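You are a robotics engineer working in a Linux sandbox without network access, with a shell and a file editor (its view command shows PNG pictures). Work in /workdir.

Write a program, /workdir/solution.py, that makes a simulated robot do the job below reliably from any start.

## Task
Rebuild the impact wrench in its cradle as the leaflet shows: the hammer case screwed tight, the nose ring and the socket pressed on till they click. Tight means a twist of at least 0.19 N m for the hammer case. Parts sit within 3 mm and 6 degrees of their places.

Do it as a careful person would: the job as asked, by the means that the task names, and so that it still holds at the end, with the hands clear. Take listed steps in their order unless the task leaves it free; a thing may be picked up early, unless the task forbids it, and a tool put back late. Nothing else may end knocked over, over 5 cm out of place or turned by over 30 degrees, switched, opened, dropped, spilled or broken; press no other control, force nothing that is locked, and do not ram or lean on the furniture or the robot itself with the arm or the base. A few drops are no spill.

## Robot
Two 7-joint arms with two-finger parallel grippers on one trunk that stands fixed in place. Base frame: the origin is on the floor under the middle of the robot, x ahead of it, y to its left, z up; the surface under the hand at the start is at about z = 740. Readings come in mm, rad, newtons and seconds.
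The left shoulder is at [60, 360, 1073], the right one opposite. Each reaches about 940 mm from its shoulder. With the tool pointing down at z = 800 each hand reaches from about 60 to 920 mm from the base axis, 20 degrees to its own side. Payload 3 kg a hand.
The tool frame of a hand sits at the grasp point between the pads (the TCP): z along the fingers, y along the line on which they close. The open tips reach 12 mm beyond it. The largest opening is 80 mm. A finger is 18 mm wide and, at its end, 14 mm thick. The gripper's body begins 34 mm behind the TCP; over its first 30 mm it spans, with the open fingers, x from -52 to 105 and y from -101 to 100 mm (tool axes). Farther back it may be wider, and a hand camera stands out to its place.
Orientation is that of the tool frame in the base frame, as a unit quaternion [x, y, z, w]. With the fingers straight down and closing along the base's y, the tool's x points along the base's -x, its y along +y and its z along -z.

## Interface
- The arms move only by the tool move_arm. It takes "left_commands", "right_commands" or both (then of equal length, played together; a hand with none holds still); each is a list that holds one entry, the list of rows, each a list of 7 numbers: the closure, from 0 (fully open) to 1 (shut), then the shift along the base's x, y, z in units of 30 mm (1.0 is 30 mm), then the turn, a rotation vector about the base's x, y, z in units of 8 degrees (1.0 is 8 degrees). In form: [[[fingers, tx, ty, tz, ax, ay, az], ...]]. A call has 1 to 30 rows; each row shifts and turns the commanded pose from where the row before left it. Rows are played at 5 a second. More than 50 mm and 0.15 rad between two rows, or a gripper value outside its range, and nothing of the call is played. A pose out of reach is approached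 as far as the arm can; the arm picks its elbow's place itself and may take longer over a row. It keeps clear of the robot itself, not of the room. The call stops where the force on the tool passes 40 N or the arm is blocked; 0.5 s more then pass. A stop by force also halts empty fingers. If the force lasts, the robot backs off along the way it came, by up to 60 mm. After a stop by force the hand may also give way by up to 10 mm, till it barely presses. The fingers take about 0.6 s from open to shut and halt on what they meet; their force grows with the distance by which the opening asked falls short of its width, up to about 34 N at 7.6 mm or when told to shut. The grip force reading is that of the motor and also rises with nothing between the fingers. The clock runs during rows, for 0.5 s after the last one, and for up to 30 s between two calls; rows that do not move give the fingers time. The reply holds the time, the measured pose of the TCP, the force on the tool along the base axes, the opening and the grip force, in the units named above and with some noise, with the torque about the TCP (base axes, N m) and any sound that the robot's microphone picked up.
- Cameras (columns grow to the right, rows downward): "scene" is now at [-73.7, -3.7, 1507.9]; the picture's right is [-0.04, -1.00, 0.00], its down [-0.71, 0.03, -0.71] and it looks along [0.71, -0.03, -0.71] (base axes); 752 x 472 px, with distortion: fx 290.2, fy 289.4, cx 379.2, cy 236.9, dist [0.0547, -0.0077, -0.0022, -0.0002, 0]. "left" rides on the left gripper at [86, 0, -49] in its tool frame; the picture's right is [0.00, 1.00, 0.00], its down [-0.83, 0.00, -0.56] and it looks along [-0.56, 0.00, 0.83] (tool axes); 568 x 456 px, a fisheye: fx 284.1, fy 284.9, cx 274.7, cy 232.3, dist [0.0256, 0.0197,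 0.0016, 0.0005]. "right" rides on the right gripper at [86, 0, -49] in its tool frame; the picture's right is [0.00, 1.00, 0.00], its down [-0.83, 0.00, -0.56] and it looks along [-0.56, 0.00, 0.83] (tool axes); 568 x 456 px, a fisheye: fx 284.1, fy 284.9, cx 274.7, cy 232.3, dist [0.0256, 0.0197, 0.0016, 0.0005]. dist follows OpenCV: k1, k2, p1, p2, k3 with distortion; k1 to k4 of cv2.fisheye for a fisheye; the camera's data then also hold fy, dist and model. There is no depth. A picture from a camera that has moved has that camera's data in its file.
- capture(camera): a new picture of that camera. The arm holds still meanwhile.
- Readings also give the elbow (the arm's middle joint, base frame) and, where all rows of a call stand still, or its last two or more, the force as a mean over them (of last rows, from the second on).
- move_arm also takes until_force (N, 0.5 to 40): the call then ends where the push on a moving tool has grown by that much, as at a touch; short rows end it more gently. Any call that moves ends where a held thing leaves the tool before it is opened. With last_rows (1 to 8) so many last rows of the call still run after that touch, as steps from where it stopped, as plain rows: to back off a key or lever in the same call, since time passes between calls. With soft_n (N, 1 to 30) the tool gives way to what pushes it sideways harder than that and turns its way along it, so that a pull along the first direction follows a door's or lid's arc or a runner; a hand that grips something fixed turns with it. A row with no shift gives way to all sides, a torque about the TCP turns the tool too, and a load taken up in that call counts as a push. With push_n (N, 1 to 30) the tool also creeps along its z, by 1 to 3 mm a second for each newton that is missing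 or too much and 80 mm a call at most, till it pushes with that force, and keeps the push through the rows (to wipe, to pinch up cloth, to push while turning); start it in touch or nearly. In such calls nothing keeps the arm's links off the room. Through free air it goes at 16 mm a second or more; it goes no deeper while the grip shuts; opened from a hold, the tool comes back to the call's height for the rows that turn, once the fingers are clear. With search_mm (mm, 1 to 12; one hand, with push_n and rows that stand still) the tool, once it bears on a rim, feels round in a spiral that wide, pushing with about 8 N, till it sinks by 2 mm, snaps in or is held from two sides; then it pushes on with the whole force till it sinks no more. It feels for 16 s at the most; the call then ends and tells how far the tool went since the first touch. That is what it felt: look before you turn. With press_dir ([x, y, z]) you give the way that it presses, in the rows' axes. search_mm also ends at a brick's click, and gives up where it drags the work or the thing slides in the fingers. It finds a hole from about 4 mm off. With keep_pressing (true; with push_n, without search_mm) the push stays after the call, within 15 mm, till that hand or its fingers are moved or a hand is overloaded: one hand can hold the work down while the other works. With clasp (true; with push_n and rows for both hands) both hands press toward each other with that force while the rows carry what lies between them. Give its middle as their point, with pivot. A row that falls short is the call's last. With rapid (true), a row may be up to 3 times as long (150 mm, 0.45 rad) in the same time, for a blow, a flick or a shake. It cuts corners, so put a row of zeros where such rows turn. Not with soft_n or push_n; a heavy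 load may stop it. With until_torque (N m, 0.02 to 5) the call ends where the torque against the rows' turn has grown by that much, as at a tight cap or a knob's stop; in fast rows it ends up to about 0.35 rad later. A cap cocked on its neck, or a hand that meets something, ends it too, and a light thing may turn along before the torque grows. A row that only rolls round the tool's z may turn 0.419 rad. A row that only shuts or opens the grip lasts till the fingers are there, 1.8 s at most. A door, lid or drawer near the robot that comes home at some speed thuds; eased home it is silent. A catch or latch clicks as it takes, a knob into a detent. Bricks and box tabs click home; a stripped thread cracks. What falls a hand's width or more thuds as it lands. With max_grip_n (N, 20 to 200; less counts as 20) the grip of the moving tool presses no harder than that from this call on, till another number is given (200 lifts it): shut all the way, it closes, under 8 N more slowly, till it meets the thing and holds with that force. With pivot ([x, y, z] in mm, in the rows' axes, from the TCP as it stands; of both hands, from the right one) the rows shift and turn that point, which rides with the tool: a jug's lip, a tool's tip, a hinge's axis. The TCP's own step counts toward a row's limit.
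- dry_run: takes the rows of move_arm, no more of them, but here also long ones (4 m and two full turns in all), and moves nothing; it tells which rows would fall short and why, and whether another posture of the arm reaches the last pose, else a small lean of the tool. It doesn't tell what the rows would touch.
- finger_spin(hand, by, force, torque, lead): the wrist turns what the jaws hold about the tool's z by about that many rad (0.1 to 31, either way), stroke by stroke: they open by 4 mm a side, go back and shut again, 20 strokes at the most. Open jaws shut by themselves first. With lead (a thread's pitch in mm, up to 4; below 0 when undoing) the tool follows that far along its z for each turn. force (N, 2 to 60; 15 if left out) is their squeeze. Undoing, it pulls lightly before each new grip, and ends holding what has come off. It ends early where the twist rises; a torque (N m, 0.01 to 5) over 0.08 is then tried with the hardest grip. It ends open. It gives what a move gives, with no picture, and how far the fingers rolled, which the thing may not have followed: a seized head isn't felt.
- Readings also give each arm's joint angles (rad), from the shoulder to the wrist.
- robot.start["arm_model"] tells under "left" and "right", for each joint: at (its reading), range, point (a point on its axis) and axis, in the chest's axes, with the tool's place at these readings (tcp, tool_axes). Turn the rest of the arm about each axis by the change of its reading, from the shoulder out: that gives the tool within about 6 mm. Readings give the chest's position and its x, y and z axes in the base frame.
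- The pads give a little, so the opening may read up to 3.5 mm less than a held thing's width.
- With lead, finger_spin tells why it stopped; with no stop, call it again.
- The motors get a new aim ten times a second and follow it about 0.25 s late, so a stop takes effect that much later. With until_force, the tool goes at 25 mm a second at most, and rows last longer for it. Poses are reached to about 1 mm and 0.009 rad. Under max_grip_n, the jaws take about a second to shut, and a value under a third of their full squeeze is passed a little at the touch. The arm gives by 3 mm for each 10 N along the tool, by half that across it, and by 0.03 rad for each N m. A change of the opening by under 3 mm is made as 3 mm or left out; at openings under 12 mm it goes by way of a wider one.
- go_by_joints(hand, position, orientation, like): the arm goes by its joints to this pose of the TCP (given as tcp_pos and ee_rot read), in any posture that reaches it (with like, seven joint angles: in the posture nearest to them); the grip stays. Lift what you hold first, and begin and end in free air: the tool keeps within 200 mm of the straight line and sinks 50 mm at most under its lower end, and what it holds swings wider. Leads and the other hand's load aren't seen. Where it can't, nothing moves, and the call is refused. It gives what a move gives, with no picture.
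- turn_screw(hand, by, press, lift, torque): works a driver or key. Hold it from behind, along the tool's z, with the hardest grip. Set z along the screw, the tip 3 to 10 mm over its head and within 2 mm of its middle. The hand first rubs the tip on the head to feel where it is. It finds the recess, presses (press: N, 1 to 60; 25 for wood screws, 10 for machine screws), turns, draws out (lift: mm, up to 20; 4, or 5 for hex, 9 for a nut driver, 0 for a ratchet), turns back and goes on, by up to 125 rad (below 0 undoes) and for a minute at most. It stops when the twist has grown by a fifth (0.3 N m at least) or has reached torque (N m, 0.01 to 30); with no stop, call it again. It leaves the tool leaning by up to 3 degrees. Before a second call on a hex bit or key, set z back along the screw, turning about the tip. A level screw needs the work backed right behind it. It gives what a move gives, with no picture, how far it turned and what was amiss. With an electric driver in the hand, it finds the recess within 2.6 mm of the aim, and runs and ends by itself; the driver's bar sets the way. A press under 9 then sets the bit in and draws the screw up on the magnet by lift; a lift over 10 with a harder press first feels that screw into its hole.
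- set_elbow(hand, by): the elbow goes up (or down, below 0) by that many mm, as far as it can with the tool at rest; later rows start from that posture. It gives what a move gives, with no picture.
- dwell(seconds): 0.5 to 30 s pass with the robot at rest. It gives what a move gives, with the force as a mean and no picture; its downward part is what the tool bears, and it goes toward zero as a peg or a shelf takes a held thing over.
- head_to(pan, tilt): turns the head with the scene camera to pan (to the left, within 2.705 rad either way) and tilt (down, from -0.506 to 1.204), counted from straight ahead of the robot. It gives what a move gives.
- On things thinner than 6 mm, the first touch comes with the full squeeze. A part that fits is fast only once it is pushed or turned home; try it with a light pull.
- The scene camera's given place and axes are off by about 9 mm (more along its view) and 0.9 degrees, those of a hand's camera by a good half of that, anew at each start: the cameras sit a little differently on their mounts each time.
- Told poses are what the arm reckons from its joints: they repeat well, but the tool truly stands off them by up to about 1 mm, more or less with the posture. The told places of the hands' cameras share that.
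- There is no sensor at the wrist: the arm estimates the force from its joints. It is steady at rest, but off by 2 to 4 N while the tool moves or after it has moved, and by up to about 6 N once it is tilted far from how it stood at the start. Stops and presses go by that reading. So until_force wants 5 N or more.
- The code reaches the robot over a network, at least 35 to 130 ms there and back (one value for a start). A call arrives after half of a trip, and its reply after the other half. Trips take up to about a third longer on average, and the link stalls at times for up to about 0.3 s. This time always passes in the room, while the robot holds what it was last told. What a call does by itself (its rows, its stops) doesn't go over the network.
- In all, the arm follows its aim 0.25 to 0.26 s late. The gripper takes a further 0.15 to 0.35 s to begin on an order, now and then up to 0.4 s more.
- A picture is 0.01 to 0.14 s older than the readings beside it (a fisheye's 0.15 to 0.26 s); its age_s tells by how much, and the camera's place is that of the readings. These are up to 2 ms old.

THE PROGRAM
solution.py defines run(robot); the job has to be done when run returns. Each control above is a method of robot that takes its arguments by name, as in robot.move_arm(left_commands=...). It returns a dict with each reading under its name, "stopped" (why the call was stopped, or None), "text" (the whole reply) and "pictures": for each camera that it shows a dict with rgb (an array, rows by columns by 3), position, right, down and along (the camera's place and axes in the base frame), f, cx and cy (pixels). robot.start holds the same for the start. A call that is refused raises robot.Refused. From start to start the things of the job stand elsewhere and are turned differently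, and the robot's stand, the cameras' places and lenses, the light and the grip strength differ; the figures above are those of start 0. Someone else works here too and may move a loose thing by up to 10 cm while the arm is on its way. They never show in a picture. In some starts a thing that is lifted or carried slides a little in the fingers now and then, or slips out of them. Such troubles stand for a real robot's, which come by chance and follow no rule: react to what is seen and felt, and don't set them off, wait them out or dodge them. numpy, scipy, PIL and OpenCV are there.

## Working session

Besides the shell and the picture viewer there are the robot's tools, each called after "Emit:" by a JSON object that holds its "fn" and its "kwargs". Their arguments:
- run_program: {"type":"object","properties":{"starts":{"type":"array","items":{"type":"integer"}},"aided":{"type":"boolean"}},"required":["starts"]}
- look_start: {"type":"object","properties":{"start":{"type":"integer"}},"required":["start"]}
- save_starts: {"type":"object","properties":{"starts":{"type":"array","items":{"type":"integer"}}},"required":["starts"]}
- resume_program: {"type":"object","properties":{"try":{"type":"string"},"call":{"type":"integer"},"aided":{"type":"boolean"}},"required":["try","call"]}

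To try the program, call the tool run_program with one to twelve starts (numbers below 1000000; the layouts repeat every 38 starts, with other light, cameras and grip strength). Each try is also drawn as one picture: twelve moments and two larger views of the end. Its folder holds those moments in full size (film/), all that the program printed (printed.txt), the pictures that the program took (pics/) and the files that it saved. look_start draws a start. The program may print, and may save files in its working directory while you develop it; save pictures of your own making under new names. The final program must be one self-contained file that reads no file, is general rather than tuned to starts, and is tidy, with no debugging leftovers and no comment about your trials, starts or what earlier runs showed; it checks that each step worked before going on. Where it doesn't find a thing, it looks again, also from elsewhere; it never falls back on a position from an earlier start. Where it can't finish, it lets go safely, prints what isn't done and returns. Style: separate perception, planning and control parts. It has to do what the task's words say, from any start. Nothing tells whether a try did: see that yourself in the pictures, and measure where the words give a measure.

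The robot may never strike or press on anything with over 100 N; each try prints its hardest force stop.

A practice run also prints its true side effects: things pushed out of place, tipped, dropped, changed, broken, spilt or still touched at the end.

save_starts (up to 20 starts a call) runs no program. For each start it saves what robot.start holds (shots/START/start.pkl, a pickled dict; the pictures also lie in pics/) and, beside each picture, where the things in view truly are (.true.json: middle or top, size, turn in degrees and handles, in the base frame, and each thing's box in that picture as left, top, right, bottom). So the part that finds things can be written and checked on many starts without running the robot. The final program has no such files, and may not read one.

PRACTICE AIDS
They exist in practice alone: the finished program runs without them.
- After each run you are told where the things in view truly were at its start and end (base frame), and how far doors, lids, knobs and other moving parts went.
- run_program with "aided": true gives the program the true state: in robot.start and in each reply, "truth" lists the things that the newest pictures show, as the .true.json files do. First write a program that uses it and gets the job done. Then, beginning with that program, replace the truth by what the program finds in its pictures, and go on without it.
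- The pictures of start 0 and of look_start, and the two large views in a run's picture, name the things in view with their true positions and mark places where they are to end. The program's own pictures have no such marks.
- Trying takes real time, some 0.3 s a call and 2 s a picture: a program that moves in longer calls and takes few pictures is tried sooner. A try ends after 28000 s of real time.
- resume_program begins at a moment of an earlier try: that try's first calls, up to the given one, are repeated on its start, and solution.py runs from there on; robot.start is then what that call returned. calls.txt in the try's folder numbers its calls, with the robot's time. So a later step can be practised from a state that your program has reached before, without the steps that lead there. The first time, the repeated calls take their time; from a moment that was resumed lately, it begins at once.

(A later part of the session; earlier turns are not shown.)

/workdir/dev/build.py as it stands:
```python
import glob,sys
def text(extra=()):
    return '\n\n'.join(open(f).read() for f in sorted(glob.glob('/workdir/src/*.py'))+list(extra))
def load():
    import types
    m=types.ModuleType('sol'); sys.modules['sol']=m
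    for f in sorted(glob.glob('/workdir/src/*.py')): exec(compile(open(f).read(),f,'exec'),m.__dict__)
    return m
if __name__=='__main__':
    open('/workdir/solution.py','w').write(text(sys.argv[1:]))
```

```bash
cd /workdir && cat src/30_view.py src/48_close.py && cat dev/wrap.py dev/cfg.sh dev/lg.sh dev/st.py
```

```text
# ======================================================================
# Perception: pictures and edge fitting
# ======================================================================

class View:
    """One picture of a hand's fisheye camera, with where the camera and the tool stood."""

    def __init__(self, picture, opening, mount):
        self.rgb = picture["rgb"]
        self.focal = np.array([picture["f"], picture["fy"]])
        self.centre = np.array([picture["cx"], picture["cy"]])
        self.dist = np.array(picture["dist"], float)
        axes = np.array([picture["right"], picture["down"], picture["along"]]).T
        told = Pose(Rotation.from_matrix(axes).as_matrix(), picture["position"])
        self.tool = told @ NOMINAL_MOUNT.inv()
        self.opening, self.table_tone = opening, np.zeros(3)
        self.remount(mount)

    def remount(self, mount):
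        self.camera = self.tool @ mount
        self.eye = self.camera.p

    def shift(self, by):
        self.tool, self.camera, self.eye = self.tool.shifted(by), self.camera.shifted(by), self.eye + by

    def _stretch(self, angle):
        a2, k = angle * angle, self.dist
        return 1 + a2 * (k[0] + a2 * (k[1] + a2 * (k[2] + a2 * k[3])))

    def project(self, points):
        q = self.camera.local(points)
        r = np.hypot(q[..., 0], q[..., 1]) + 1e-9
        angle = np.arctan2(r, q[..., 2])
        return q[..., :2] * (angle * self._stretch(angle) / r)[..., None] * self.focal + self.centre

    def rays(self, pixels):
        """Unit directions in the camera's own axes."""
        m = (np.asarray(pixels, float) - self.centre) / self.focal
        r = np.linalg.norm(m, axis=-1) + 1e-12
        angle = r
        for _ in range(8):
            angle = r / self._stretch(angle)
        return np.concatenate([m * (np.sin(angle) / r)[..., None], np.cos(angle)[..., None]], -1)

    def framed(self, pixels, margin=6):
        """Which pixels lie in the picture, clear of its dark corners and of the gripper's body?"""
        height, width = self.rgb.shape[:2]
        u, v = pixels[..., 0], pixels[..., 1]
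        body = height - 45 - 35 * ((u - self.centre[0]) / (width / 2)) ** 2
        return ((u > margin) & (u < width - margin) & (v > margin) & (v < body)
                & (np.linalg.norm(pixels - self.centre, axis=-1) < 305))

    def shows(self, points):
        """Which points are in the picture and not behind the fingers?"""
        covered = fingers(self.opening).hides(self.tool.local(points), self.tool.local(self.eye), 1.0)
        return self.framed(self.project(points)) & ~covered

    @cached_property
    def smooth(self):
        return cv2.GaussianBlur(self.rgb.astype(np.float32), (0, 0), 0.6)

    def edge_offsets(self, pixels, normals, reach):
        """Along each normal, the way (pixels) to the likeliest edge and how clear it is (0 to 1)."""
        steps = np.arange(-np.ceil(reach) - 1, np.ceil(reach) + 1.1, 0.5)
        across = pixels[:, None] + steps[:, None] * normals[:, None]
        along = (normals[:, ::-1] * [1, -1])[:, None]
        profile = sum(sample(self.smooth, across + k * along, cv2.INTER_CUBIC) for k in (-1.3, 0, 1.3)) / 3
        slope = np.linalg.norm(profile[:, 2:] - profile[:, :-2], axis=-1) / np.sqrt(3)
        left, mid, right = slope[:, :-2], slope[:, 1:-1], slope[:, 2:]
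        contrast = mid / (profile[:, 2:-2].mean(-1) + 25)
        clear = contrast ** 2 / (contrast ** 2 + 0.06 ** 2)
        rank = ((mid >= left) & (mid > right)) * clear * contrast ** 0.3 * np.exp(-(steps[2:-2] / reach) ** 2)
        at = np.arange(len(pixels)), rank.argmax(1)
        bend = np.minimum(left[at] + right[at] - 2 * mid[at], -1e-6)
        shift = np.clip((left[at] - right[at]) / (2 * bend), -0.5, 0.5)
        return steps[2:-2][at[1]] + 0.5 * shift, clear[at] * (rank[at] > 0)


def sample(image, pixels, how=cv2.INTER_LINEAR):
    """The image's values at a 2-D array of pixel places."""
    pixels = np.asarray(pixels, np.float32)
    return cv2.remap(image, pixels[..., 0], pixels[..., 1], how, borderMode=cv2.BORDER_REPLICATE)


def disc(radius):
    """A round kernel."""
    a = np.arange(-int(radius), int(radius) + 1)
    return (np.hypot(a, a[:, None]) <= radius + 0.3).astype(np.uint8)


def screened(view, points, screens, grow=0.5):
    """Which points are hidden by one of the screens, solids given as (shape, pose)?"""
    hidden = np.zeros(len(points), bool)
    for shape, pose in screens:
        if shape is not PALM or np.linalg.norm(pose.p - view.tool.p) > 10:
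            hidden |= shape.hides(pose.local(points), pose.local(view.eye), grow)
    return hidden


def visible_edges(view, shape, pose, step, screens=()):
    """Points, pixels and picture normals of the shape's edges that the view shows."""
    points, tangents = shape.outline(pose.local(view.eye), step)
    points, tangents = pose(points), tangents @ pose.R.T
    keep = view.shows(points) & (np.abs(np.sum(tangents * unit(points - view.eye), 1)) < 0.96)
    keep &= ~screened(view, points, screens)
    points, tangents = points[keep], tangents[keep]
    pixels = view.project(points)
    along = unit(view.project(points + 0.1 * tangents) - pixels)
    return points, pixels, along[:, ::-1] * [1, -1]


def pixel_rates(view, points, pixels, normals):
    """How far each edge moves along its normal (pixels) for 1 mm along the base's axes."""
    moved = view.project(points + 0.1 * np.eye(3)[:, None])
    return np.sum((moved - pixels) * normals, -1).T / 0.1


@dataclass
class Fit:
    """A pose found in pictures; score is the share of the shape's edges that were seen there."""
    pose: Pose
    score: float
    count: int = 0


def fit_pose(views, shape, start, shift=(9, 9, 9), twist=(30, 30, 30), axes=np.eye(3), screens=(),
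             reaches=(5, 4, 3, 2, 1.5, 1.5), step=1.5, expected=None):
    """Moves the shape from start until its edges lie on the pictures' edges.

    shift (mm) and twist (degrees) tell how far, along axes, it may be from the expected pose.
    """
    expected = expected or start
    middle = shape.middle
    frame = np.kron(np.eye(2), axes.T)
    prior = frame.T @ np.diag(1 / np.r_[shift, np.radians(twist)] ** 2) @ frame
    pose, score, count = start, 0.0, 0
    for reach in reaches:
        about, rows, gaps, clear = pose(middle), [], [], []
        for view in views:
            points, pixels, normals = visible_edges(view, shape, pose, step, screens)
            if len(points):
                gap, strength = view.edge_offsets(pixels, normals, reach)
                rates = pixel_rates(view, points, pixels, normals)
                rows.append(np.c_[rates, np.cross(points - about, rates)])
                gaps.append(gap)
                clear.append(strength)
        if not rows:
            return Fit(pose, 0.0)
        rows, gaps, clear = np.vstack(rows), np.concatenate(gaps), np.concatenate(clear)
        off = np.r_[about - expected(middle), Rotation.from_matrix(pose.R @ expected.R.T).as_rotvec()]
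        move = np.zeros(6)
        for width in (0.6 * reach, 0.4 * reach, 0.3 * reach):
            weight = clear / (1 + ((gaps - rows @ move) / width) ** 2) ** 2
            weighted = rows.T * weight
            move = np.linalg.solve(weighted @ rows + prior, weighted @ gaps - prior @ off)
        pose = pose.turned(Rotation.from_rotvec(move[3:]).as_matrix(), about).shifted(move[:3])
        score, count = float(np.mean(clear * np.exp(-((gaps - rows @ move) / 0.9) ** 2))), len(gaps)
    return Fit(pose, score, count)
# ======================================================================
# Perception: close looks
# ======================================================================

class Group:
    """The edges of several solids that are seen from one place, as one shape."""

    def __init__(self, solids, eye, step):
        self.middle, rows = solids[0][1].p, []
        for shape, pose in solids:
            points, tangents = shape.outline(pose.local(eye), step)
            points, seen = pose(points), np.ones(len(points), bool)
            for other, place in solids:
                if place is not pose:
                    seen &= ~other.hides(place.local(points), place.local(eye), 0.3)
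            rows.append(np.c_[points, tangents @ pose.R.T][seen])
        self.rows = np.vstack(rows)

    def outline(self, eye, step):
        return self.rows[:, :3], self.rows[:, 3:]


def register(view, solids, screens):
    """Shifts a view so that it shows the solids where they are known to be."""
    group = Group(solids, view.eye, 1.5)
    fit = fit_pose([view], group, Pose(), (2, 2, 0.15), (0.001,) * 3, swing(UP, group.middle - view.eye), screens,
                   reaches=(4, 3, 2, 1.5))
    view.shift(-fit.pose.p)
    return fit.score


def refit(views, thing, screens, shift=(3, 3, 3), twist=(8, 8, 8)):
    """The thing as new views show it near where it was."""
    fit = fit_pose(views, thing.part.shape, thing.pose, shift, twist, screens=screens)
    return Thing(thing.part, fit.pose, fit.score)


def recognise(views, thing, least_rise, most_rise, screens):
    """The thing as close views show it, however it is turned; what stands nearly upright stands flat."""
    if not views:
        return Thing(thing.part, thing.pose, 0.0)
    lows = thing.pose(thing.part.shape.skin)[:, 2].min() + np.arange(least_rise, most_rise, 1.5)
    fit = match_part(views, thing.part, thing.middle, lows, True, screens)
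    guesses = [refit(views, Thing(thing.part, pose), screens) for pose in [thing.pose] + [fit.pose] * bool(fit.score)]
    for guess in guesses:
        guess.score *= credit(views, guess.part, guess.pose)
    best = max(guesses, key=lambda guess: guess.score)
    vertical = UP * np.sign(best.pose.axis[2])
    if angle_between(best.pose.axis, vertical) < 1.5 + 30 / best.part.shape.radius:
        flat = Thing(best.part, best.pose.turned(swing(best.pose.axis, vertical), best.middle))
        return Thing(best.part, refit(views, flat, screens, twist=(0.01, 0.01, 8)).pose, best.score)
    return best


def fit_seated(views, part, home, screens):
    """A part as the views show it at its home, where shade may change its colour."""
    seen = refit(views, Thing(part, home), screens, (0.5, 0.5, 0.5), (0.5, 0.5, 3))
    return Thing(part, seen.pose, seen.score * tone_match(views, part, seen.pose, screens) ** 0.4)


def fit_held(views, part, held, screens):
    """A part in the first view's fingers, which centre it between them but may let it slide and swing."""
    def attempt(start, give):
        fit = fit_pose(views, part.shape, start, give * np.array([0.2, 0.08, 0.15]), (0.3, 0.5 * give, 1.5), tool.R, screens)
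        gripped = pad_contact(part, fit.pose.inv() @ tool, 11) > 0
        return Thing(part, fit.pose, fit.score * gripped * tone_match(views, part, fit.pose, screens))

    def merit(thing):
        slide = thing.middle - firm.middle
        way = np.linalg.norm(thing.pose(part.shape.coarse_skin) - firm.pose(part.shape.coarse_skin), axis=1).max()
        return thing.score - min(0.02 * way, 0.08) - 0.04 * max(slide[2], 0)

    tool = views[0].tool
    firm = attempt(tool @ held, 1)
    swung = [tool @ held.turned(turn((0, 1, 0), angle), np.zeros(3)).shifted((0, 0, 8)) for angle in range(-48, 49, 6)]
    slides = np.array([(x, 0, z) for x, z in product(np.arange(-12, 12.1, 1.5), repeat=2)]) @ tool.R.T
    rough = rough_poses(views, part.shape, np.array([pose.R for pose in swung]),
                        np.array([pose(part.shape.middle) for pose in swung]), slides)
    return max([firm] + [attempt(start, 4) for start in [firm.pose] + [fit.pose for fit in rough]], key=merit)


# ---------------------------------------------------------------- development wrapper
import os,sys,json,pickle,time,traceback
np.set_printoptions(precision=2,suppress=True,linewidth=170)
CFG=json.load(open('/workdir/dev/cfg.json')) if os.path.exists('/workdir/dev/cfg.json') else {}
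LOG=open('log.txt','w',buffering=1); T0=time.time()
def log(*a,**k): print(*a,file=LOG,**k)
BY={p.name:p for p in STEPS}
def pp(P): return f'{P.p} t{P.tilt:.1f}@{heading(P.axis):.0f} y{P.yaw:.1f}'
class Proxy:
    def __init__(s,r): s._r=r; s.n=CFG.get('call',0); s.start=r.start; s.Refused=r.Refused; s.truth={}
    def __getattr__(s,name):
        f=getattr(s._r,name)
        def g(**k):
            rep=f(**k); s.n+=1
            for t in rep.get('truth') or []: s.truth[t['name'],len([1 for x in rep['truth'][:rep['truth'].index(t)] if x['name']==t['name']])]=t
            if name!='capture':
                h=k.get('hand') or ('left' if 'left_commands' in k else 'right'); rows=len(k.get(h+'_commands',[[]])[0])
                o={a:b for a,b in k.items() if not a.endswith('commands') and a!='hand'}
                extra={a:b for a,b in rep.items() if not a.startswith(('left','right','chest','head')) and a not in('clock','text','pictures','truth') and not a.startswith('stopped')}
                if name=='dry_run': log(f'   #{s.n} dry',rep['text'][:300])
                else: log(f"   #{s.n} {name[:6]} {h[0]}{rows} {o or ''} {np.array(rep[h+'_tcp_pos'])} F{np.array(rep[h+'_contact_force'])} w{rep[h+'_gripper_width']}",(rep['stopped'] or '').replace('the force on the tool changed by as much as was asked; the commanded pose now lies on the row\'s line, as far along as the tool got','touch'),extra or '')
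                if name not in('move_arm','dry_run'): log('      ',rep['text'][:CFG.get('text',400)].replace('\n',' | '))
            return rep
        return g
def tile(v,c,s,pts=None,n=280,gamma=.65):
    c=np.array(c,float); z=unit(c-v.eye); x=unit(np.cross(z,UP)); y=np.cross(z,x)
    a=np.linspace(-s,s,n); uv=v.project(c+a[None,:,None]*x+a[:,None,None]*y)
    im=(255*(sample(v.rgb,uv,cv2.INTER_CUBIC)[...,::-1]/255.)**gamma).astype(np.uint8).copy()
    for P,col in zip(pts or [],((0,255,0),(0,255,255))):
        d=P-v.eye; d=d*(np.linalg.norm(c-v.eye)/(d@z))[:,None]; q=(np.c_[d@x,d@y]/s+1)/2*(n-1)
        for p in q: cv2.circle(im,(int(p[0]*8),int(p[1]*8)),6,col,-1,cv2.LINE_AA,3)
    return im
TILES=[]; JOB=None
def pack(v): return dict(rgb=cv2.imencode('.png',v.rgb)[1],focal=v.focal,centre=v.centre,dist=v.dist,tool=(v.tool.R,v.tool.p),camera=(v.camera.R,v.camera.p),opening=v.opening,table_tone=v.table_tone)
def names(solids):
    key={id(p.shape):p.name for p in STEPS}; key.update({id(HOUSING):'HOUSING',id(HANDLE):'HANDLE',id(BASE_PLATE):'BASE_PLATE',id(PALM):'PALM',id(BOARDS['left']):'left',id(BOARDS['right']):'right',id(LEAFLET):'LEAFLET'})
    return [(key.get(id(s)) or float(2*s.boxes[3,0,1]-14),p.R,p.p) for s,p in solids]
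def record(tag,views,t,screens,**more):
    n=JOB.robot.n; log(f'  {tag} {t.part.name[:7]} {pp(t.pose)} s{t.score:.2f}')
    pickle.dump(dict(views=[pack(v) for v in views],part=t.part.name,pose=(t.pose.R,t.pose.p),screens=names(screens),score=t.score,**more),open(f'v{n:04d}_{tag}.pkl','wb'))
    for v in views:
        im=tile(v,t.middle,t.part.shape.radius*1.15+8,[visible_edges(v,t.part.shape,t.pose,3.,screens)[0]],n=220)
        cv2.putText(im,f'{n} {tag} {t.score:.2f}',(2,12),0,.45,(255,255,255),1); cv2.imwrite(f't{n:04d}_{tag}_{views.index(v)}.png',im)
def hook(name,after):
    f=globals()[name]
    def g(*a,**k):
        t=time.time(); r=f(*a,**k); g.time+=time.time()-t; after(r,*a,**k); return r
    g.time=0; globals()[name]=g
def caller(): return sys._getframe(3).f_code.co_name
hook('recognise',lambda r,v,t,a,b,sc:record('rec',v,r,sc,prior=(t.pose.R,t.pose.p)))
hook('refit',lambda r,v,t,sc,*a,**k:caller() in('recognise','fit_seated','review') or record(caller()[:7],v,r,sc,prior=(t.pose.R,t.pose.p)))
hook('fit_seated',lambda r,v,part,home,sc:(record('seated',v,r,sc,prior=(home.R,home.p)),log('     off',r.pose.p-home.p)))
def _held(r,v,part,held,sc):
    record('held',v,r,sc,held=(held.R,held.p)); e=v[0].tool@held
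    log('     slid',(r.middle-e(part.shape.middle))@v[0].tool.R,np.degrees(Rotation.from_matrix(r.pose.R@e.R.T).as_rotvec())@v[0].tool.R)
hook('fit_held',_held)
_reg=register
def register(v,*a):
    e=v.eye; s=_reg(v,*a); log(f'     reg {v.eye-e} s{s:.2f}'); return s
hook('best_plan',lambda r,side,*a:log('  plan',r and f'cost {r.cost:.1f} grasp {r.grasp.tool.p} lean {lean_of(r.grasp.tool):.0f} yaw {wrist_turn(side,r.grasp.tool)[0]:.0f} home {pp(r.setting.home)} fall {r.setting.fall:.1f}'))
hook('find_parts',lambda r,*a,**k:[log('  found',t.part.name,t.middle.round(),f't{t.pose.tilt:.0f} s{t.score:.2f}') for t in r])
hook('find_housing',lambda r,*a:log('  housing',pp(r.pose),r.score))
_M=Mishap.__init__
def _init(s,*a): Exception.__init__(s,*a); log('  MISHAP',*a)
Mishap.__init__=_init
def save(job):
    b=job.bench; P=lambda p:(p.R,p.p); T=lambda L:[(t.part.name,t.pose.R,t.pose.p,t.score) for t in L]
    pickle.dump(dict(housing=P(b.housing),boards=[P(p) for _,p in b.grounds[:2]],leaflet=P(b.fixtures[2][1]),loose=T(b.loose),stack=T(b.stack),
        bare={k:(c.points[0,0],m) for k,(c,m) in b.bare.items()},
        arms={k:dict(mount=P(a.mount),aim=P(a.aim),offset=a.offset,bias=a.bias,closure=a.closure,table_tone=a.table_tone) for k,a in job.arms.items()},
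        readings={k:v for k,v in job.arms['left'].readings.items() if k.startswith(('left','right'))}),open(f's{job.robot.n:04d}.pkl','wb'))
def restore(job,f):
    d=pickle.load(open(f,'rb')); T=lambda L:[Thing(BY[n],Pose(R,p),s) for n,R,p,s in L]
    b=job.bench=Bench(Pose(*d['housing']),[(BOARDS[h],Pose(*p)) for h,p in zip(SIDES,d['boards'])],Pose(*d['leaflet'])); b.loose=T(d['loose']); b.stack=T(d['stack'])
    for k,(c0,m) in d['bare'].items():
        c=Chart.__new__(Chart); c.points=c0+2.*np.dstack([*np.indices(m.shape),0*m]); c.count=m; b.bare[k]=c,m
    job.arms['left'].readings.update(d['readings'])
    for k,a in job.arms.items():
        a.__dict__.update(d['arms'][k]); a.mount=Pose(*a.mount); a.aim=Pose(*a.aim)
class Halt(BaseException): pass
_build=Job.build_in; LAST=[None]
def build_in(job,part):
    save(job); log(f'STEP {len(job.bench.stack)} {part.name} call {job.robot.n} t={time.time()-T0:.0f}s cpu={time.process_time():.0f}')
    if len(job.bench.stack)>=CFG.get('until',99): raise Halt
    return _build(job,part)
Job.build_in=build_in
_Job=Job.__init__
def _j(job,robot):
    global JOB; JOB=job; _Job(job,robot)
Job.__init__=_j
if 'state' in CFG: Job.survey=lambda job:restore(job,CFG['state'])
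_run=run
def run(robot):
    p=Proxy(robot)
    try: _run(p)
    except Halt: pass
    except Exception: log(*traceback.format_exc().split('\n')[-7:],sep='\n'); print(traceback.format_exc()[-120:])
    log(f'END call {p.n} t={time.time()-T0:.0f}s cpu={time.process_time():.0f}')
    if JOB.bench: log('stack',*[f'\n {t.part.name} {t.middle} t{t.pose.tilt:.1f}' for t in JOB.bench.stack])
#!/bin/bash
# cfg.sh [RUN CALL] [UNTIL]: set up resume (or a whole run) and build
cd /workdir
if [ -n "$2" ]; then d=$(ls -d runs/$1* | tail -1); printf '{"state":"/workdir/%s/s%04d.pkl","call":%d,"until":%d}' $d $2 $2 ${3:-99} > dev/cfg.json; else echo "{\"until\":${1:-99}}" > dev/cfg.json; fi
python3 dev/build.py dev/wrap.py $X; python3 -m pyflakes solution.py 2>/dev/null | grep -i undefined; cat dev/cfg.json; date
#!/bin/bash
# lg.sh RUN [all]: condensed log
d=$(ls -d /workdir/runs/$1* | tail -1)
if [ "$2" = all ]; then cut -c1-170 $d/log.txt; else grep -v "^     reg\|^  found\|^  housing\|^  pick\|^  held\|plan None" $d/log.txt | awk '!/^   #/ || /force.: [^8]|push|search|finger|stop|block|sound|click|thud/' | sed "s/move_a //;s/'until_force'/uf/;s/   */ /g" | cut -c1-150; fi
from env import *
BY={p.name:p for p in STEPS}
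def pp(P): return f'{P.p} t{P.tilt:.1f}@{heading(P.axis):.0f} y{P.yaw:.1f}'
def rd(run): return sorted(glob.glob(f'/workdir/runs/{run}*'))[-1]
def state(run,n):
    d=pickle.load(open(f'{rd(run)}/s{n:04d}.pkl','rb')); T=lambda L:[Thing(BY[n],Pose(R,p),s) for n,R,p,s in L]
    b=Bench(Pose(*d['housing']),[(BOARDS[h],Pose(*p)) for h,p in zip(SIDES,d['boards'])],Pose(*d['leaflet'])); b.loose=T(d['loose']); b.stack=T(d['stack'])
    for k,(c0,m) in d['bare'].items():
        c=Chart.__new__(Chart); c.points=c0+2.*np.dstack([*np.indices(m.shape),0*m]); c.count=m; b.bare[k]=c,m
    return b,d
def unpack(d):
    v=View.__new__(View); v.__dict__.update(d); v.rgb=cv2.imdecode(d['rgb'],1); v.tool=Pose(*d['tool']); v.camera=Pose(*d['camera']); v.eye=v.camera.p; return v
def rec(f):
    d=pickle.load(open(f,'rb')); K=dict(HOUSING=HOUSING,CRADLE=HANDLE,HANDLE=HANDLE,BASE_PLATE=BASE_PLATE,PALM=PALM,LEAFLET=LEAFLET,**BOARDS,**{p.name:p.shape for p in STEPS})
    d['views']=[unpack(v) for v in d['views']]; d['screens']=[(K[n] if isinstance(n,str) else fingers(n),Pose(R,p)) for n,R,p in d['screens']]
    d['thing']=Thing(BY[d['part']],Pose(*d['pose']),d['score']); return d
def recs(run,pat='*'): return sorted(glob.glob(f'{rd(run)}/v{pat}.pkl'))
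```

```bash
cd /workdir && cat src/40_search.py src/45_scene.py && cat dev/t31.py dev/t29.py dev/ts.py
```

```text
# ======================================================================
# Perception: searching for a part
# ======================================================================

class Patch:
    """The edges that a view shows around a point, at 1 pixel a mm, sorted by their direction."""

    DIRECTIONS = 12

    def __init__(self, view, middle, half):
        ahead = unit(middle - view.eye)
        across = unit(np.cross(ahead, view.camera.R[:, 1]))
        self.frame = Pose(np.array([across, np.cross(ahead, across), ahead]).T, view.eye)
        self.depth, self.half = np.linalg.norm(middle - view.eye), half
        u, v = np.meshgrid(*[np.arange(-half, half + 1.0)] * 2)
        pixels = view.project(self.frame(np.dstack([u, v, np.full(u.shape, self.depth)])))
        image = sample(view.smooth, pixels, cv2.INTER_CUBIC)
        dx, dy = (cv2.Sobel(image, -1, *order) / 8 for order in ((1, 0), (0, 1)))
        xx, xy, yy = (dx * dx).mean(-1), (dx * dy).mean(-1), (dy * dy).mean(-1)
        angle = 0.5 * np.arctan2(2 * xy, xx - yy)
        slope = np.sqrt(xx + yy)
        step, grid = np.dstack([np.cos(angle), np.sin(angle)]), np.dstack([u, v]) + half
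        crest = (slope >= sample(slope, grid + step)) & (slope >= sample(slope, grid - step))
        contrast = slope / (image.mean(-1) + 25)
        clear = crest * view.framed(pixels) * contrast / (contrast + 0.05)
        layers = []
        for k in range(self.DIRECTIONS):
            layer = (255 * clear * np.cos(angle - k * np.pi / self.DIRECTIONS) ** 12).astype(np.uint8)
            layers.append(cv2.GaussianBlur(cv2.dilate(layer, np.ones((3, 3), np.uint8)), (0, 0), 1.1))
        self.layers = np.array(layers)

    def project(self, points):
        q = self.frame.local(points)
        return q[..., :2] * self.depth / q[..., 2:] + self.half

    def votes(self, points, tangents, span):
        """How well (0 to 255) each set of edge points meets edges, for shifts of -span to span pixels in twos."""
        pixels = self.project(points)
        along = self.project(points + tangents) - pixels
        layer = np.rint(np.arctan2(along[..., 0], -along[..., 1]) * self.DIRECTIONS / np.pi).astype(int) % self.DIRECTIONS
        windows = sliding_window_view(self.layers, (2 * span + 1,) * 2, (1, 2))[..., ::2, ::2]
        corner = np.clip(np.rint(pixels).astype(int) - span, 0, windows.shape[1] - 1)
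        return windows[layer, corner[..., 1], corner[..., 0]].sum(1, dtype=np.uint16) // points.shape[1]


@lru_cache(maxsize=None)
def aspect(shape, slant, bearing, count=56):
    """Evenly spread edge points (from the middle) and tangents, as seen from one direction."""
    sight = turn(UP, bearing) @ turn((0, 1, 0), slant) @ UP
    points, tangents = shape.outline(shape.middle + 280 * sight, 0.8)
    seen_length = np.cumsum(np.linalg.norm(np.cross(tangents, sight), axis=1))
    chosen = np.searchsorted(seen_length, (np.arange(count) + 0.5) / count * seen_length[-1])
    return np.array([points[chosen] - shape.middle, tangents[chosen]]) @ turn(UP, bearing)


@lru_cache(maxsize=None)
def attitudes(part, tumbled):
    """The ways in which a part may be turned at rest; a tumbled one may also be upside down."""
    shape = part.shape
    tilts = [0, 8, 15, 22, 29] + [80, 91, 102] * part.can_lie
    if tumbled:
        tilts += [40, 52] + [66, 114] * part.can_lie + [180, 170, 160, 150] * (not part.two_way)
    spacing, found = np.clip(260 / shape.radius, 6, 12), []
    for tilt in tilts:
        rolls = np.arange(0, shape.period or 1, 20) if part is not ANVIL or not 60 < tilt < 120 else [0]
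        ways = np.linspace(0, 360, max(1, round(360 * np.sin(np.radians(tilt)) / spacing)), endpoint=False)
        found += [turn(UP, way) @ turn((0, 1, 0), tilt) @ turn(UP, roll) for way in ways for roll in rolls]
    return np.array(found)


def rough_poses(views, shape, turns, middles, shifts, count=3):
    """The likeliest poses among the turns, each with its middle moved by one of the shifts."""
    axes, span = turns[:, :, 2], 2 * int(0.45 * np.linalg.norm(shifts, axis=1).max() + 1.5)
    half = int(1.1 * shape.radius + np.linalg.norm(middles - middles.mean(0), axis=1).max() / 2) + span + 6
    total = np.zeros((len(turns), len(shifts)), np.uint16)
    for view in views:
        patch = Patch(view, middles.mean(0), half)
        sight = unit(view.eye - middles)
        own = np.einsum("nij,ni->nj", turns, sight)
        slants = 6 * np.rint(np.degrees(np.arccos(own[:, 2])) / 6).astype(int)
        bearings = 10 * np.rint(np.degrees(np.arctan2(own[:, 1], own[:, 0])) / 10).astype(int) % (shape.period or 10)
        edges = np.array([aspect(shape, *key) for key in zip(slants.tolist(), bearings.tolist())])
        side = unit(np.cross(axes, sight))
        frames = np.stack([np.cross(side, axes), side, axes], 1)
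        votes = patch.votes(edges[:, 0] @ frames + middles[:, None], edges[:, 1] @ frames, span)
        cell = np.clip(np.rint((patch.project(middles.mean(0) + shifts) - patch.half + span) / 2), 0, span).astype(int)
        total += votes[:, cell[:, 1], cell[:, 0]]
    best, found = total.max(1) / (255 * len(views)), []
    for _ in range(count):
        k = best.argmax()
        found.append(Fit(Pose(turns[k], middles[k] + shifts[total[k].argmax()] - turns[k] @ shape.middle), best[k]))
        best[axes @ axes[k] > 0.98] = 0
    return found


def resting_poses(views, shape, turns, around, lows, reach, count=3):
    """Rough poses with the middle within reach (mm) of around and the lowest point at one of the lows."""
    drops = -((shape.skin - shape.middle) @ turns[:, 2].T).min(0)
    middles = np.c_[np.tile(around[:2], (len(turns), 1)), np.mean(lows) + drops]
    steps = np.arange(-reach, reach + 0.1, 1.5)
    shifts = np.stack(np.meshgrid(steps, steps, lows - np.mean(lows)), -1).reshape(-1, 3)
    return rough_poses(views, shape, turns, middles, shifts, count)


def tones(rgb):
    """Brightness, warmth and yellowness, each on a log scale."""
    r, g, b = np.moveaxis(np.log(np.maximum(rgb, 0) + 6), -1, 0)
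    return np.stack([(r + g + b) / 3, r - b, g - (r + b) / 2], -1)


def tone_match(views, part, pose, screens=()):
    """How well (0 to 1) the colour inside the part's outline suits the part."""
    shape, seen = part.shape, [np.zeros((0, 3))]
    middle, spread = pose(shape.middle), np.linspace(-1.3, 1.3, 32) * shape.radius
    for view in views:
        ahead = unit(middle - view.eye)
        across = unit(np.cross(ahead, view.camera.R[:, 1]))
        points = middle + ahead * shape.radius + spread[:, None, None] * across + spread[:, None] * np.cross(ahead, across)
        points = points.reshape(-1, 3)
        points = points[shape.hides(pose.local(points), pose.local(view.eye), -0.8) & view.shows(points)]
        if screens and len(points):
            along = points[:, None] + unit(view.eye - points)[:, None] * np.arange(2.2 * shape.radius, 0, -1.5)[:, None]
            inside = shape.distance(pose.local(along.reshape(-1, 3))).reshape(len(points), -1) < 0.5
            points = along[np.arange(len(points)), inside.argmax(1)]
            points = points[~screened(view, points, screens)]
        if len(points):
            seen.append(tones(sample(view.smooth, view.project(points)[None]))[0] - view.table_tone)
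    seen = np.vstack(seen)
    if not len(seen):
        return 0.0
    off = np.linalg.norm((np.median(seen, 0) - part.tone) / (0.5, 0.3, 0.12))
    return float(np.exp(-0.5 * max(off - 1.3, 0) ** 2))


def credit(views, part, pose):
    """How believable (0 to 1) a pose is by the part's colour, its way up and its depth in the table."""
    sunk = TABLE - pose(part.shape.skin)[:, 2].min()
    upturned = pose.tilt > 130 and not part.two_way
    return tone_match(views, part, pose) * np.clip(1.5 - sunk / 4, 0, 1) * (0.85 if upturned else 1)


def best_views(views, point, size, count=5):
    """The nearest views that show all within size (mm) of the point."""
    around = point + size * np.array([[0, 0, 0], [1, 0, 0], [-1, 0, 0], [0, 1, 0], [0, -1, 0]])
    showing = [view for view in views if view.shows(around).all() and np.linalg.norm(view.eye - point) < 450]
    return sorted(showing, key=lambda view: np.linalg.norm(view.eye - point))[:count]


def match_part(views, part, around, lows, tumbled=False, screens=()):
    """The best fit of a part whose middle is near around; its score includes the colour."""
    best = Fit(Pose(), 0.0)
    reach = 12 if part.shape.radius < 40 else 21
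    for rough in resting_poses(views, part.shape, attitudes(part, tumbled), around, lows, reach):
        if rough.score * tone_match(views, part, rough.pose) > 0.2:
            fit = fit_pose(views, part.shape, rough.pose, (3, 3, 3), (8, 8, 8), screens=screens,
                           reaches=(4, 3, 2, 1.5, 1.5), step=2.0)
            fit.score *= credit(views, part, fit.pose)
            best = max(best, fit, key=lambda f: f.score)
    return best
# ======================================================================
# Perception: the bench as a whole
# ======================================================================

@dataclass
class Thing:
    """A part and where it is."""
    part: Part
    pose: Pose
    score: float = 1.0

    @property
    def middle(self):
        return self.pose(self.part.shape.middle)

    @property
    def solid(self):
        return self.part.shape, self.pose

    def overlaps(self, other):
        inside = self.part.shape.distance(self.pose.local(other.pose(other.part.shape.skin))) < 1.0
        apart = np.linalg.norm(self.middle - other.middle)
        return inside.mean() > 0.15 or apart < 0.6 * max(self.part.shape.radius, other.part.shape.radius)


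def red_middle(views):
    """Roughly the middle of the red wrench, or None."""
    middles = []
    for view in views:
        r, g, b = np.moveaxis(view.smooth + 4, -1, 0)
        rays = view.rays(np.argwhere((r > 2.1 * g) & (g < 1.13 * b) & (r > 45))[:, ::-1]) @ view.camera.R.T
        rays = rays[rays[:, 2] < -0.2]
        points = view.eye + rays * (TABLE + RIM_HEIGHT - view.eye[2]) / rays[:, 2:]
        points = points[np.linalg.norm(points[:, :2], axis=1) < 1100]
        if len(points) > 400:
            middles.append(np.median(points, 0))
    return np.mean(middles, 0) if middles else None


def find_housing(views, red):
    """The fit of the housing's bore; the cradle's long sides tell how it is turned."""
    around = red - RED_FROM_BORE * level(0)
    near = best_views(views, around, 10)
    if len(near) < 2:
        return Fit(Pose(), 0.0)
    lows = TABLE + RIM_HEIGHT + HOUSING.skin[:, 2].min() + np.array([-1.0, 0.0, 1.0])
    rough = resting_poses(near, HOUSING, np.eye(3)[None], around, lows, 39, 1)[0]
    bore = fit_pose(near, HOUSING, rough.pose, (3, 3, 3), (0.01, 0.01, 0.01))
    plates = [fit_pose(near, BASE_PLATE, Pose(turn(UP, yaw), bore.pose.p), (0.1, 1, 0.3), (0.01, 0.01, 2),
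                       reaches=(5, 3, 1.5), step=5) for yaw in range(-18, 19, 2)]
    return Fit(Pose(max(plates, key=lambda fit: fit.score).pose.R, bore.pose.p), bore.score)


class Chart:
    """The tones that several views show on a level plane, on a grid of 2 mm."""

    def __init__(self, views, box, height, screens=()):
        x, y = np.meshgrid(np.arange(box[0], box[1], 2.0), np.arange(box[2], box[3], 2.0), indexing="ij")
        self.points = np.dstack([x, y, np.full(x.shape, height)])
        layers = []
        for view in views:
            layer = tones(sample(view.smooth, view.project(self.points))) - view.table_tone
            seen = np.linalg.norm(self.points - view.eye, axis=-1) < 400
            seen[seen] = view.shows(self.points[seen])
            seen[seen] = ~screened(view, self.points[seen], screens, 4)
            layer[~seen] = np.nan
            layers.append(layer)
        self.layers = np.array(layers)
        self.count = np.isfinite(self.layers[..., 0]).sum(0)
        self.tone = self.median(self.layers)

    def median(self, layers):
        """The median over the views that show a cell, 0 where none does."""
        index = (np.maximum(self.count - 1, 0) // 2).reshape(1, *self.count.shape, *[1] * (layers.ndim - 3))
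        return np.nan_to_num(np.take_along_axis(np.sort(layers, 0), index, 0)[0])

    def at(self, image, points):
        """The values of a map on this grid at some points, 0 beyond its border."""
        return sample(np.pad(image.astype(np.float32), 1), (points[..., 1::-1] - self.points[0, 0, 1::-1]) / 2 + 1)

    def under(self, shape, pose, margin):
        """The cells that a solid covers."""
        cells = np.rint((pose(shape.fine_skin)[:, :2] - self.points[0, 0, :2]) / 2).astype(int)
        cells = cells[((cells >= 0) & (cells < self.count.shape)).all(1)]
        cover = np.zeros(self.count.shape, np.uint8)
        cover[cells[:, 0], cells[:, 1]] = 1
        return cv2.dilate(cover, disc(margin / 2)) > 0

    def table_tone(self):
        """The commonest tone, which is the table's."""
        seen = self.tone[self.count > 1]
        return np.median(seen[seen[:, 0] < np.percentile(seen[:, 0], 75)], 0)


TONE_SPREAD = np.array([0.3, 0.13, 0.06])


def find_board(views, chart, shape):
    """The fit of a parts board, which is paler and warmer than the table."""
    pale = (chart.tone[..., 0] > 0.22) & (chart.tone[..., 1] > 0.08)
    cover = cv2.blur(pale.astype(np.float32), (105, 125), borderType=cv2.BORDER_CONSTANT)
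    middle = chart.points[np.unravel_index(cover.argmax(), cover.shape)]
    starts = [Pose(turn(UP, yaw), (*middle[:2], TABLE)) for yaw in (-10, -5, 0, 5, 10)]
    return max((fit_pose(views, shape, start, (20, 20, 0.1), (0.01, 0.01, 5), reaches=(12, 9, 6, 3, 1.5), step=8)
                for start in starts), key=lambda fit: fit.score)


def find_leaflet(charts, housing):
    """The pose of the leaflet's stand, from the line where the table's tone gives way to paper."""
    def contrast(x, yaw):
        line = np.array([x, housing.p[1], 0]) + np.arange(-400, 400, 4)[:, None] * level(yaw + 90)
        total = 0.0
        for chart, paper in zip(charts, papers):
            steps = chart.at(paper, line + np.array([3, 6, 9, -3, -6, -9])[:, None, None] * level(yaw))
            total += np.sum(steps[:3] - steps[3:])
        return total

    papers = [(chart.tone[..., 0] > 0.25) & (chart.tone[..., 1] < 0.08) for chart in charts]
    x, yaw = max(product(np.arange(200, 340, 3) + housing.p[0], range(-24, 25, 2)), key=lambda key: contrast(*key))
    return Pose(turn(UP, yaw) @ turn((0, 1, 0), -LEAFLET_SLOPE), (x, housing.p[1], TABLE))


def oddness(chart, grounds, solids):
    """For each cell, how unlike the bare table, board or cradle it looks; 0 under the known solids."""
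    covered = np.any([chart.under(*solid, 7) for solid in solids], 0)
    off = np.linalg.norm(chart.layers / TONE_SPREAD, axis=-1)
    for ground in grounds:
        on = chart.under(*ground, 0)
        if np.sum(on & ~covered & (chart.count > 1)) > 200:
            tone = np.median(chart.tone[on & ~covered & (chart.count > 1)], 0)
            own, on = np.linalg.norm((chart.layers - tone) / TONE_SPREAD, axis=-1), on.astype(np.uint8)
            off = np.where(cv2.erode(on, disc(2)), own, np.where(cv2.dilate(on, disc(2)), np.minimum(off, own), off))
    glitter = chart.median(np.abs(chart.layers[..., 0] - chart.tone[..., 0])) / 0.2
    return (np.clip(chart.median(off) + glitter - 1.0, 0, 2.5) * (chart.count > 1) * ~covered).astype(np.float32)


def find_parts(views, chart, odd, wanted, tumbled, housing):
    """Explains the odd places of the chart, the oddest first, by the wanted parts."""
    lows, guesses, left = TABLE + np.arange(0, 19, 1.5), [], odd.copy()
    likeness = {part: odd * (np.linalg.norm((chart.tone - part.tone) / (0.6, 0.35, 0.14), axis=-1) < 1.6)
                for part in wanted}
    for _ in range(45):
        found = choose_things(guesses, wanted)
        blurred = cv2.GaussianBlur(left, (0, 0), 2.5)
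        if blurred.max() < 0.3 or sum(thing.score > 0.42 for thing in found) == len(wanted):
            break
        spot, here = chart.points[np.unravel_index(blurred.argmax(), blurred.shape)], []
        for part, like in likeness.items():
            around = gather(chart.points, np.minimum(like, 1) * (left > 0), spot, part.shape.radius)
            near = [] if around is None else best_views(views, around, 0.5 * part.shape.radius)
            if len(near) > 1:
                fit = match_part(near, part, around, lows, tumbled, [(HOUSING, housing), (HANDLE, housing)])
                beside = np.linalg.norm((fit.pose(part.shape.middle) - housing.p)[:2]) > 35
                here.append(Thing(part, fit.pose, fit.score * beside))
        guesses += here
        left[np.linalg.norm(chart.points - spot, axis=-1) < 14] = 0
        best = max(here, key=lambda thing: thing.score, default=None)
        if best and best.score > 0.38:
            left[chart.under(*best.solid, 8 + 0.2 * best.part.shape.height)] = 0
    return choose_things(guesses, wanted)


def gather(points, weights, spot, radius):
    """The middle of the weights near the spot, or None if they are too few for a thing of this size."""
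    for size in (1.7, 1.25, 1.1):
        near = weights * (np.linalg.norm(points - spot, axis=-1) < size * radius)
        if 4 * near.sum() < 0.2 * radius ** 2:
            return None
        spot = np.tensordot(near, points, 2) / near.sum()
    return spot


def choose_things(guesses, wanted):
    """The best guesses that do not overlap, no more of a kind than are wanted."""
    chosen = []
    for guess in sorted(guesses, key=lambda thing: -thing.score):
        room = wanted.count(guess.part) - sum(thing.part is guess.part for thing in chosen)
        if guess.score > 0.28 and room > 0 and not any(guess.overlaps(thing) for thing in chosen):
            chosen.append(guess)
    return chosen
from st import *
for run in sys.argv[1:]:
    b,d=state(run if '_' in run else f'sim{run}_',0); print(run); t00=time.time()
    while len(b.stack)<17:
        part=STEPS[len(b.stack)]; th=next((t for t in b.loose if t.part is part),None)
        if th is None: b.stack.append(Thing(part,b.homes(part)[0])); continue
        b.loose.remove(th); side=b.side_of(th.middle); other='left' if side=='right' else 'right'
        W=station(other,b.housing,b.relief()); hand=[(fingers(80),W),(PALM,W)]
        if not viewpoints(side,th,b.relief(hand+[th.solid]),b.screens(th.middle)): print('   no viewpoints',part.name,th.middle)
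        for hop in range(4):
            t0=time.time(); rel=b.relief(hand); p=best_plan(side,th,b.homes(part),rel,SLANTS,part.fall)
            if p:
                tool=p.setting.home@(p.grasp.tool.inv()@p.thing.pose).inv()
                if p.cost>9 or hop or os.environ.get('V'): print(f'   {part.name:14} {th.middle.round()} t{th.pose.tilt:.0f} cost {p.cost:.1f} lean {lean_of(p.grasp.tool):.0f}>{lean_of(tool):.0f} contact {pad_contact(part,p.thing.pose.inv()@p.grasp.tool)} fall {p.setting.fall:.1f} yaw {wrist_turn(side,p.grasp.tool)[0]:.0f}>{wrist_turn(side,tool)[0]:.0f} {time.time()-t0:.1f}s')
                break
            for homes in b.waiting_places(side,th,b.relief([th.solid])):
                p=best_plan(side,th,homes,rel,WIDE_SLANTS,3)
                if p: break
            if not p: print('   STUCK',part.name,th.middle.round(),f't{th.pose.tilt:.0f}@{heading(th.pose.axis):.0f}'); break
            print(f'   hop {part.name} {th.middle.round()} t{th.pose.tilt:.0f}@{heading(th.pose.axis):.0f} lean {lean_of(p.grasp.tool):.0f} -> {pp(p.setting.home)} cost {p.cost:.1f} {time.time()-t0:.0f}s'); th=Thing(part,p.setting.home)
        b.stack.append(Thing(part,b.homes(part)[0]))
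from st import *
from sv import survey
import t22
for s in map(int,sys.argv[1:]):
    D,H,B,L,box=t22.scene(s); b=Bench(H,B,L); T=truth(s)
    for h,wanted in(('left',STEPS[:9]),('right',STEPS[9:])):
        t0=time.time(); b.explore(h,D[h],wanted,False); print(s,h,f'{time.time()-t0:.0f}s',end=' ')
    for f in b.loose:
        ts=[t for t in T if t['name']==t22.TN.get(f.part.name,f.part.name)]
        if ts:
            t=min(ts,key=lambda t:np.linalg.norm(f.middle-t['centre'])); e=f.middle-t['centre']
            if np.linalg.norm(e)>3 or abs(f.pose.tilt-t['tilt'])>5: print('!!',f.part.name,e.round(),round(f.pose.tilt),t['tilt'],end=' ')
    print('missing',[p.name for p in b.missing],'min',round(min(f.score for f in b.loose),2))
    P=lambda p:(p.R,p.p)
    os.makedirs(f'/workdir/runs/sim{s}_',exist_ok=True)
    pickle.dump(dict(housing=P(b.housing),boards=[P(p) for _,p in B],leaflet=P(L),loose=[(t.part.name,t.pose.R,t.pose.p,t.score) for t in b.loose],stack=[],bare={k:(c.points[0,0],m) for k,(c,m) in b.bare.items()}),open(f'/workdir/runs/sim{s}_/s0000.pkl','wb'))
# contact sheet of a run's tiles: ts.py RUN from to [tag]
import sys,glob,cv2,numpy as np
d=sorted(glob.glob(f'/workdir/runs/{sys.argv[1]}*'))[-1]; a,b=int(sys.argv[2]),int(sys.argv[3]); tag=sys.argv[4:] 
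F=[f for f in sorted(glob.glob(d+'/t0*.png')+glob.glob(d+'/t1*.png')) if a<=int(f.split('/')[-1][1:5])<=b and (not tag or any(t in f.split('/')[-1] for t in tag))]
T=[cv2.imread(f) for f in F][:42]; c=min(7 if len(T)%7==0 else 6,len(T))
while len(T)%c: T.append(T[0]*0)
cv2.imwrite('/workdir/pics/a.png',np.vstack([np.hstack(T[i:i+c]) for i in range(0,len(T),c)]))
```

```bash
cd /workdir && ls runs/018_start0/s*.pkl runs/019_start0/s*.pkl; dev/cfg.sh 018 49 14
```

```text
runs/018_start0/s0030.pkl
runs/018_start0/s0049.pkl
runs/018_start0/s0056.pkl
runs/018_start0/s0063.pkl
runs/018_start0/s0070.pkl
runs/018_start0/s0077.pkl
runs/018_start0/s0084.pkl
runs/018_start0/s0091.pkl
runs/018_start0/s0098.pkl
runs/019_start0/s0049.pkl
runs/019_start0/s0050.pkl
runs/019_start0/s0092.pkl
runs/019_start0/s0109.pkl
runs/019_start0/s0126.pkl
runs/019_start0/s0132.pkl
{"state":"/workdir/runs/018_start0/s0049.pkl","call":49,"until":14}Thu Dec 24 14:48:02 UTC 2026
```

Emit:
{"fn": "resume_program", "kwargs": {"try": "018_start0", "call": 49, "aided": true}}

```text
start 0: the program ran to its end; ended at 873 s after 361 calls; force stops 0; side effects: iw spacer is still touched; picture: runs/020_start0/film.png
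truly, at the start (base frame, mm): copper wound stator middle [821.0, 354.0, 762.0], turned -67.0 degrees; magnet rotor middle [582.0, 220.0, 781.0], turned -165.0 degrees; bearing plate middle [687.0, 143.0, 753.0], turned -18.0 degrees; planet carrier middle [576.0, 370.0, 754.0], turned -94.0 degrees; brass planet gear middle [763.0, 331.0, 758.0], turned -86.0 degrees; brass planet gear middle [776.0, 292.0, 758.0], turned -86.0 degrees; brass planet gear middle [769.0, 253.0, 758.0], turned -86.0 degrees; ring gear middle [559.0, 154.0, 752.0], turned 128.0 degrees; cam shaft middle [667.0, 378.0, 769.0], turned -175.0 degrees; brass spring seat middle [638.0, -206.0, 761.0], turned -85.0 degrees; blue spring middle [557.0, -233.0, 751.0], turned -10.0 degrees; impact hammer middle [616.0, -345.0, 764.0], turned -82.0 degrees; winged anvil middle [722.0, -148.0, 768.0], turned -171.0 degrees; white thrust washer middle [710.0, -263.0, 758.0], turned -85.0 degrees; hammer case middle [812.0, -188.0, 778.0], turned 1.0 degrees; rubber nose ring middle [791.0, -305.0, 754.0], turned -85.0 degrees
truly, at the end (base frame, mm): bearing plate middle [665.0, 1.0, 811.0], turned 16.0 degrees; planet carrier middle [665.0, 2.0, 826.0], turned 150.0 degrees; brass planet gear middle [659.0, -8.0, 826.0], turned 169.0 degrees; ring gear middle [665.0, 2.0, 823.0], turned 103.0 degrees; cam shaft middle [665.0, 2.0, 856.0], turned 148.0 degrees; brass spring seat middle [665.0, 3.0, 840.0], turned -115.0 degrees; blue spring middle [665.0, 3.0, 850.0], turned 5.0 degrees; impact hammer middle [665.0, 2.0, 864.0], turned -86.0 degrees; winged anvil middle [662.0, -23.0, 887.0], turned -10.0 degrees; white thrust washer middle [664.0, -1.0, 921.0], turned -85.0 degrees;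 hammer case middle [812.0, -194.0, 778.0], turned -85.0 degrees; rubber nose ring middle [791.0, -305.0, 754.0], turned -85.0 degrees; black nut socket middle [743.0, -392.0, 754.0], turned 69.0 degrees; stripped wrench body middle [734.0, 1.0, 805.0], turned -90.0 degrees; motor parts board middle [694.0, 255.0, 751.0], turned -86.0 degrees; service cradle middle [740.0, 0.0, 767.0], turned -90.0 degrees
Trying again: the fingers do not hold the rotor.
Trying again: the planet gear does not go into its place.
Trying again: the planet gear does not go into its place.
Trying again: the fingers do not hold the cam shaft.
Trying again: the thrust washer does not go into its place.
Up(f"there is no place to put the {part.name} down")
<run_path>.GiveUp: there is no place to put the thrust washer down
```

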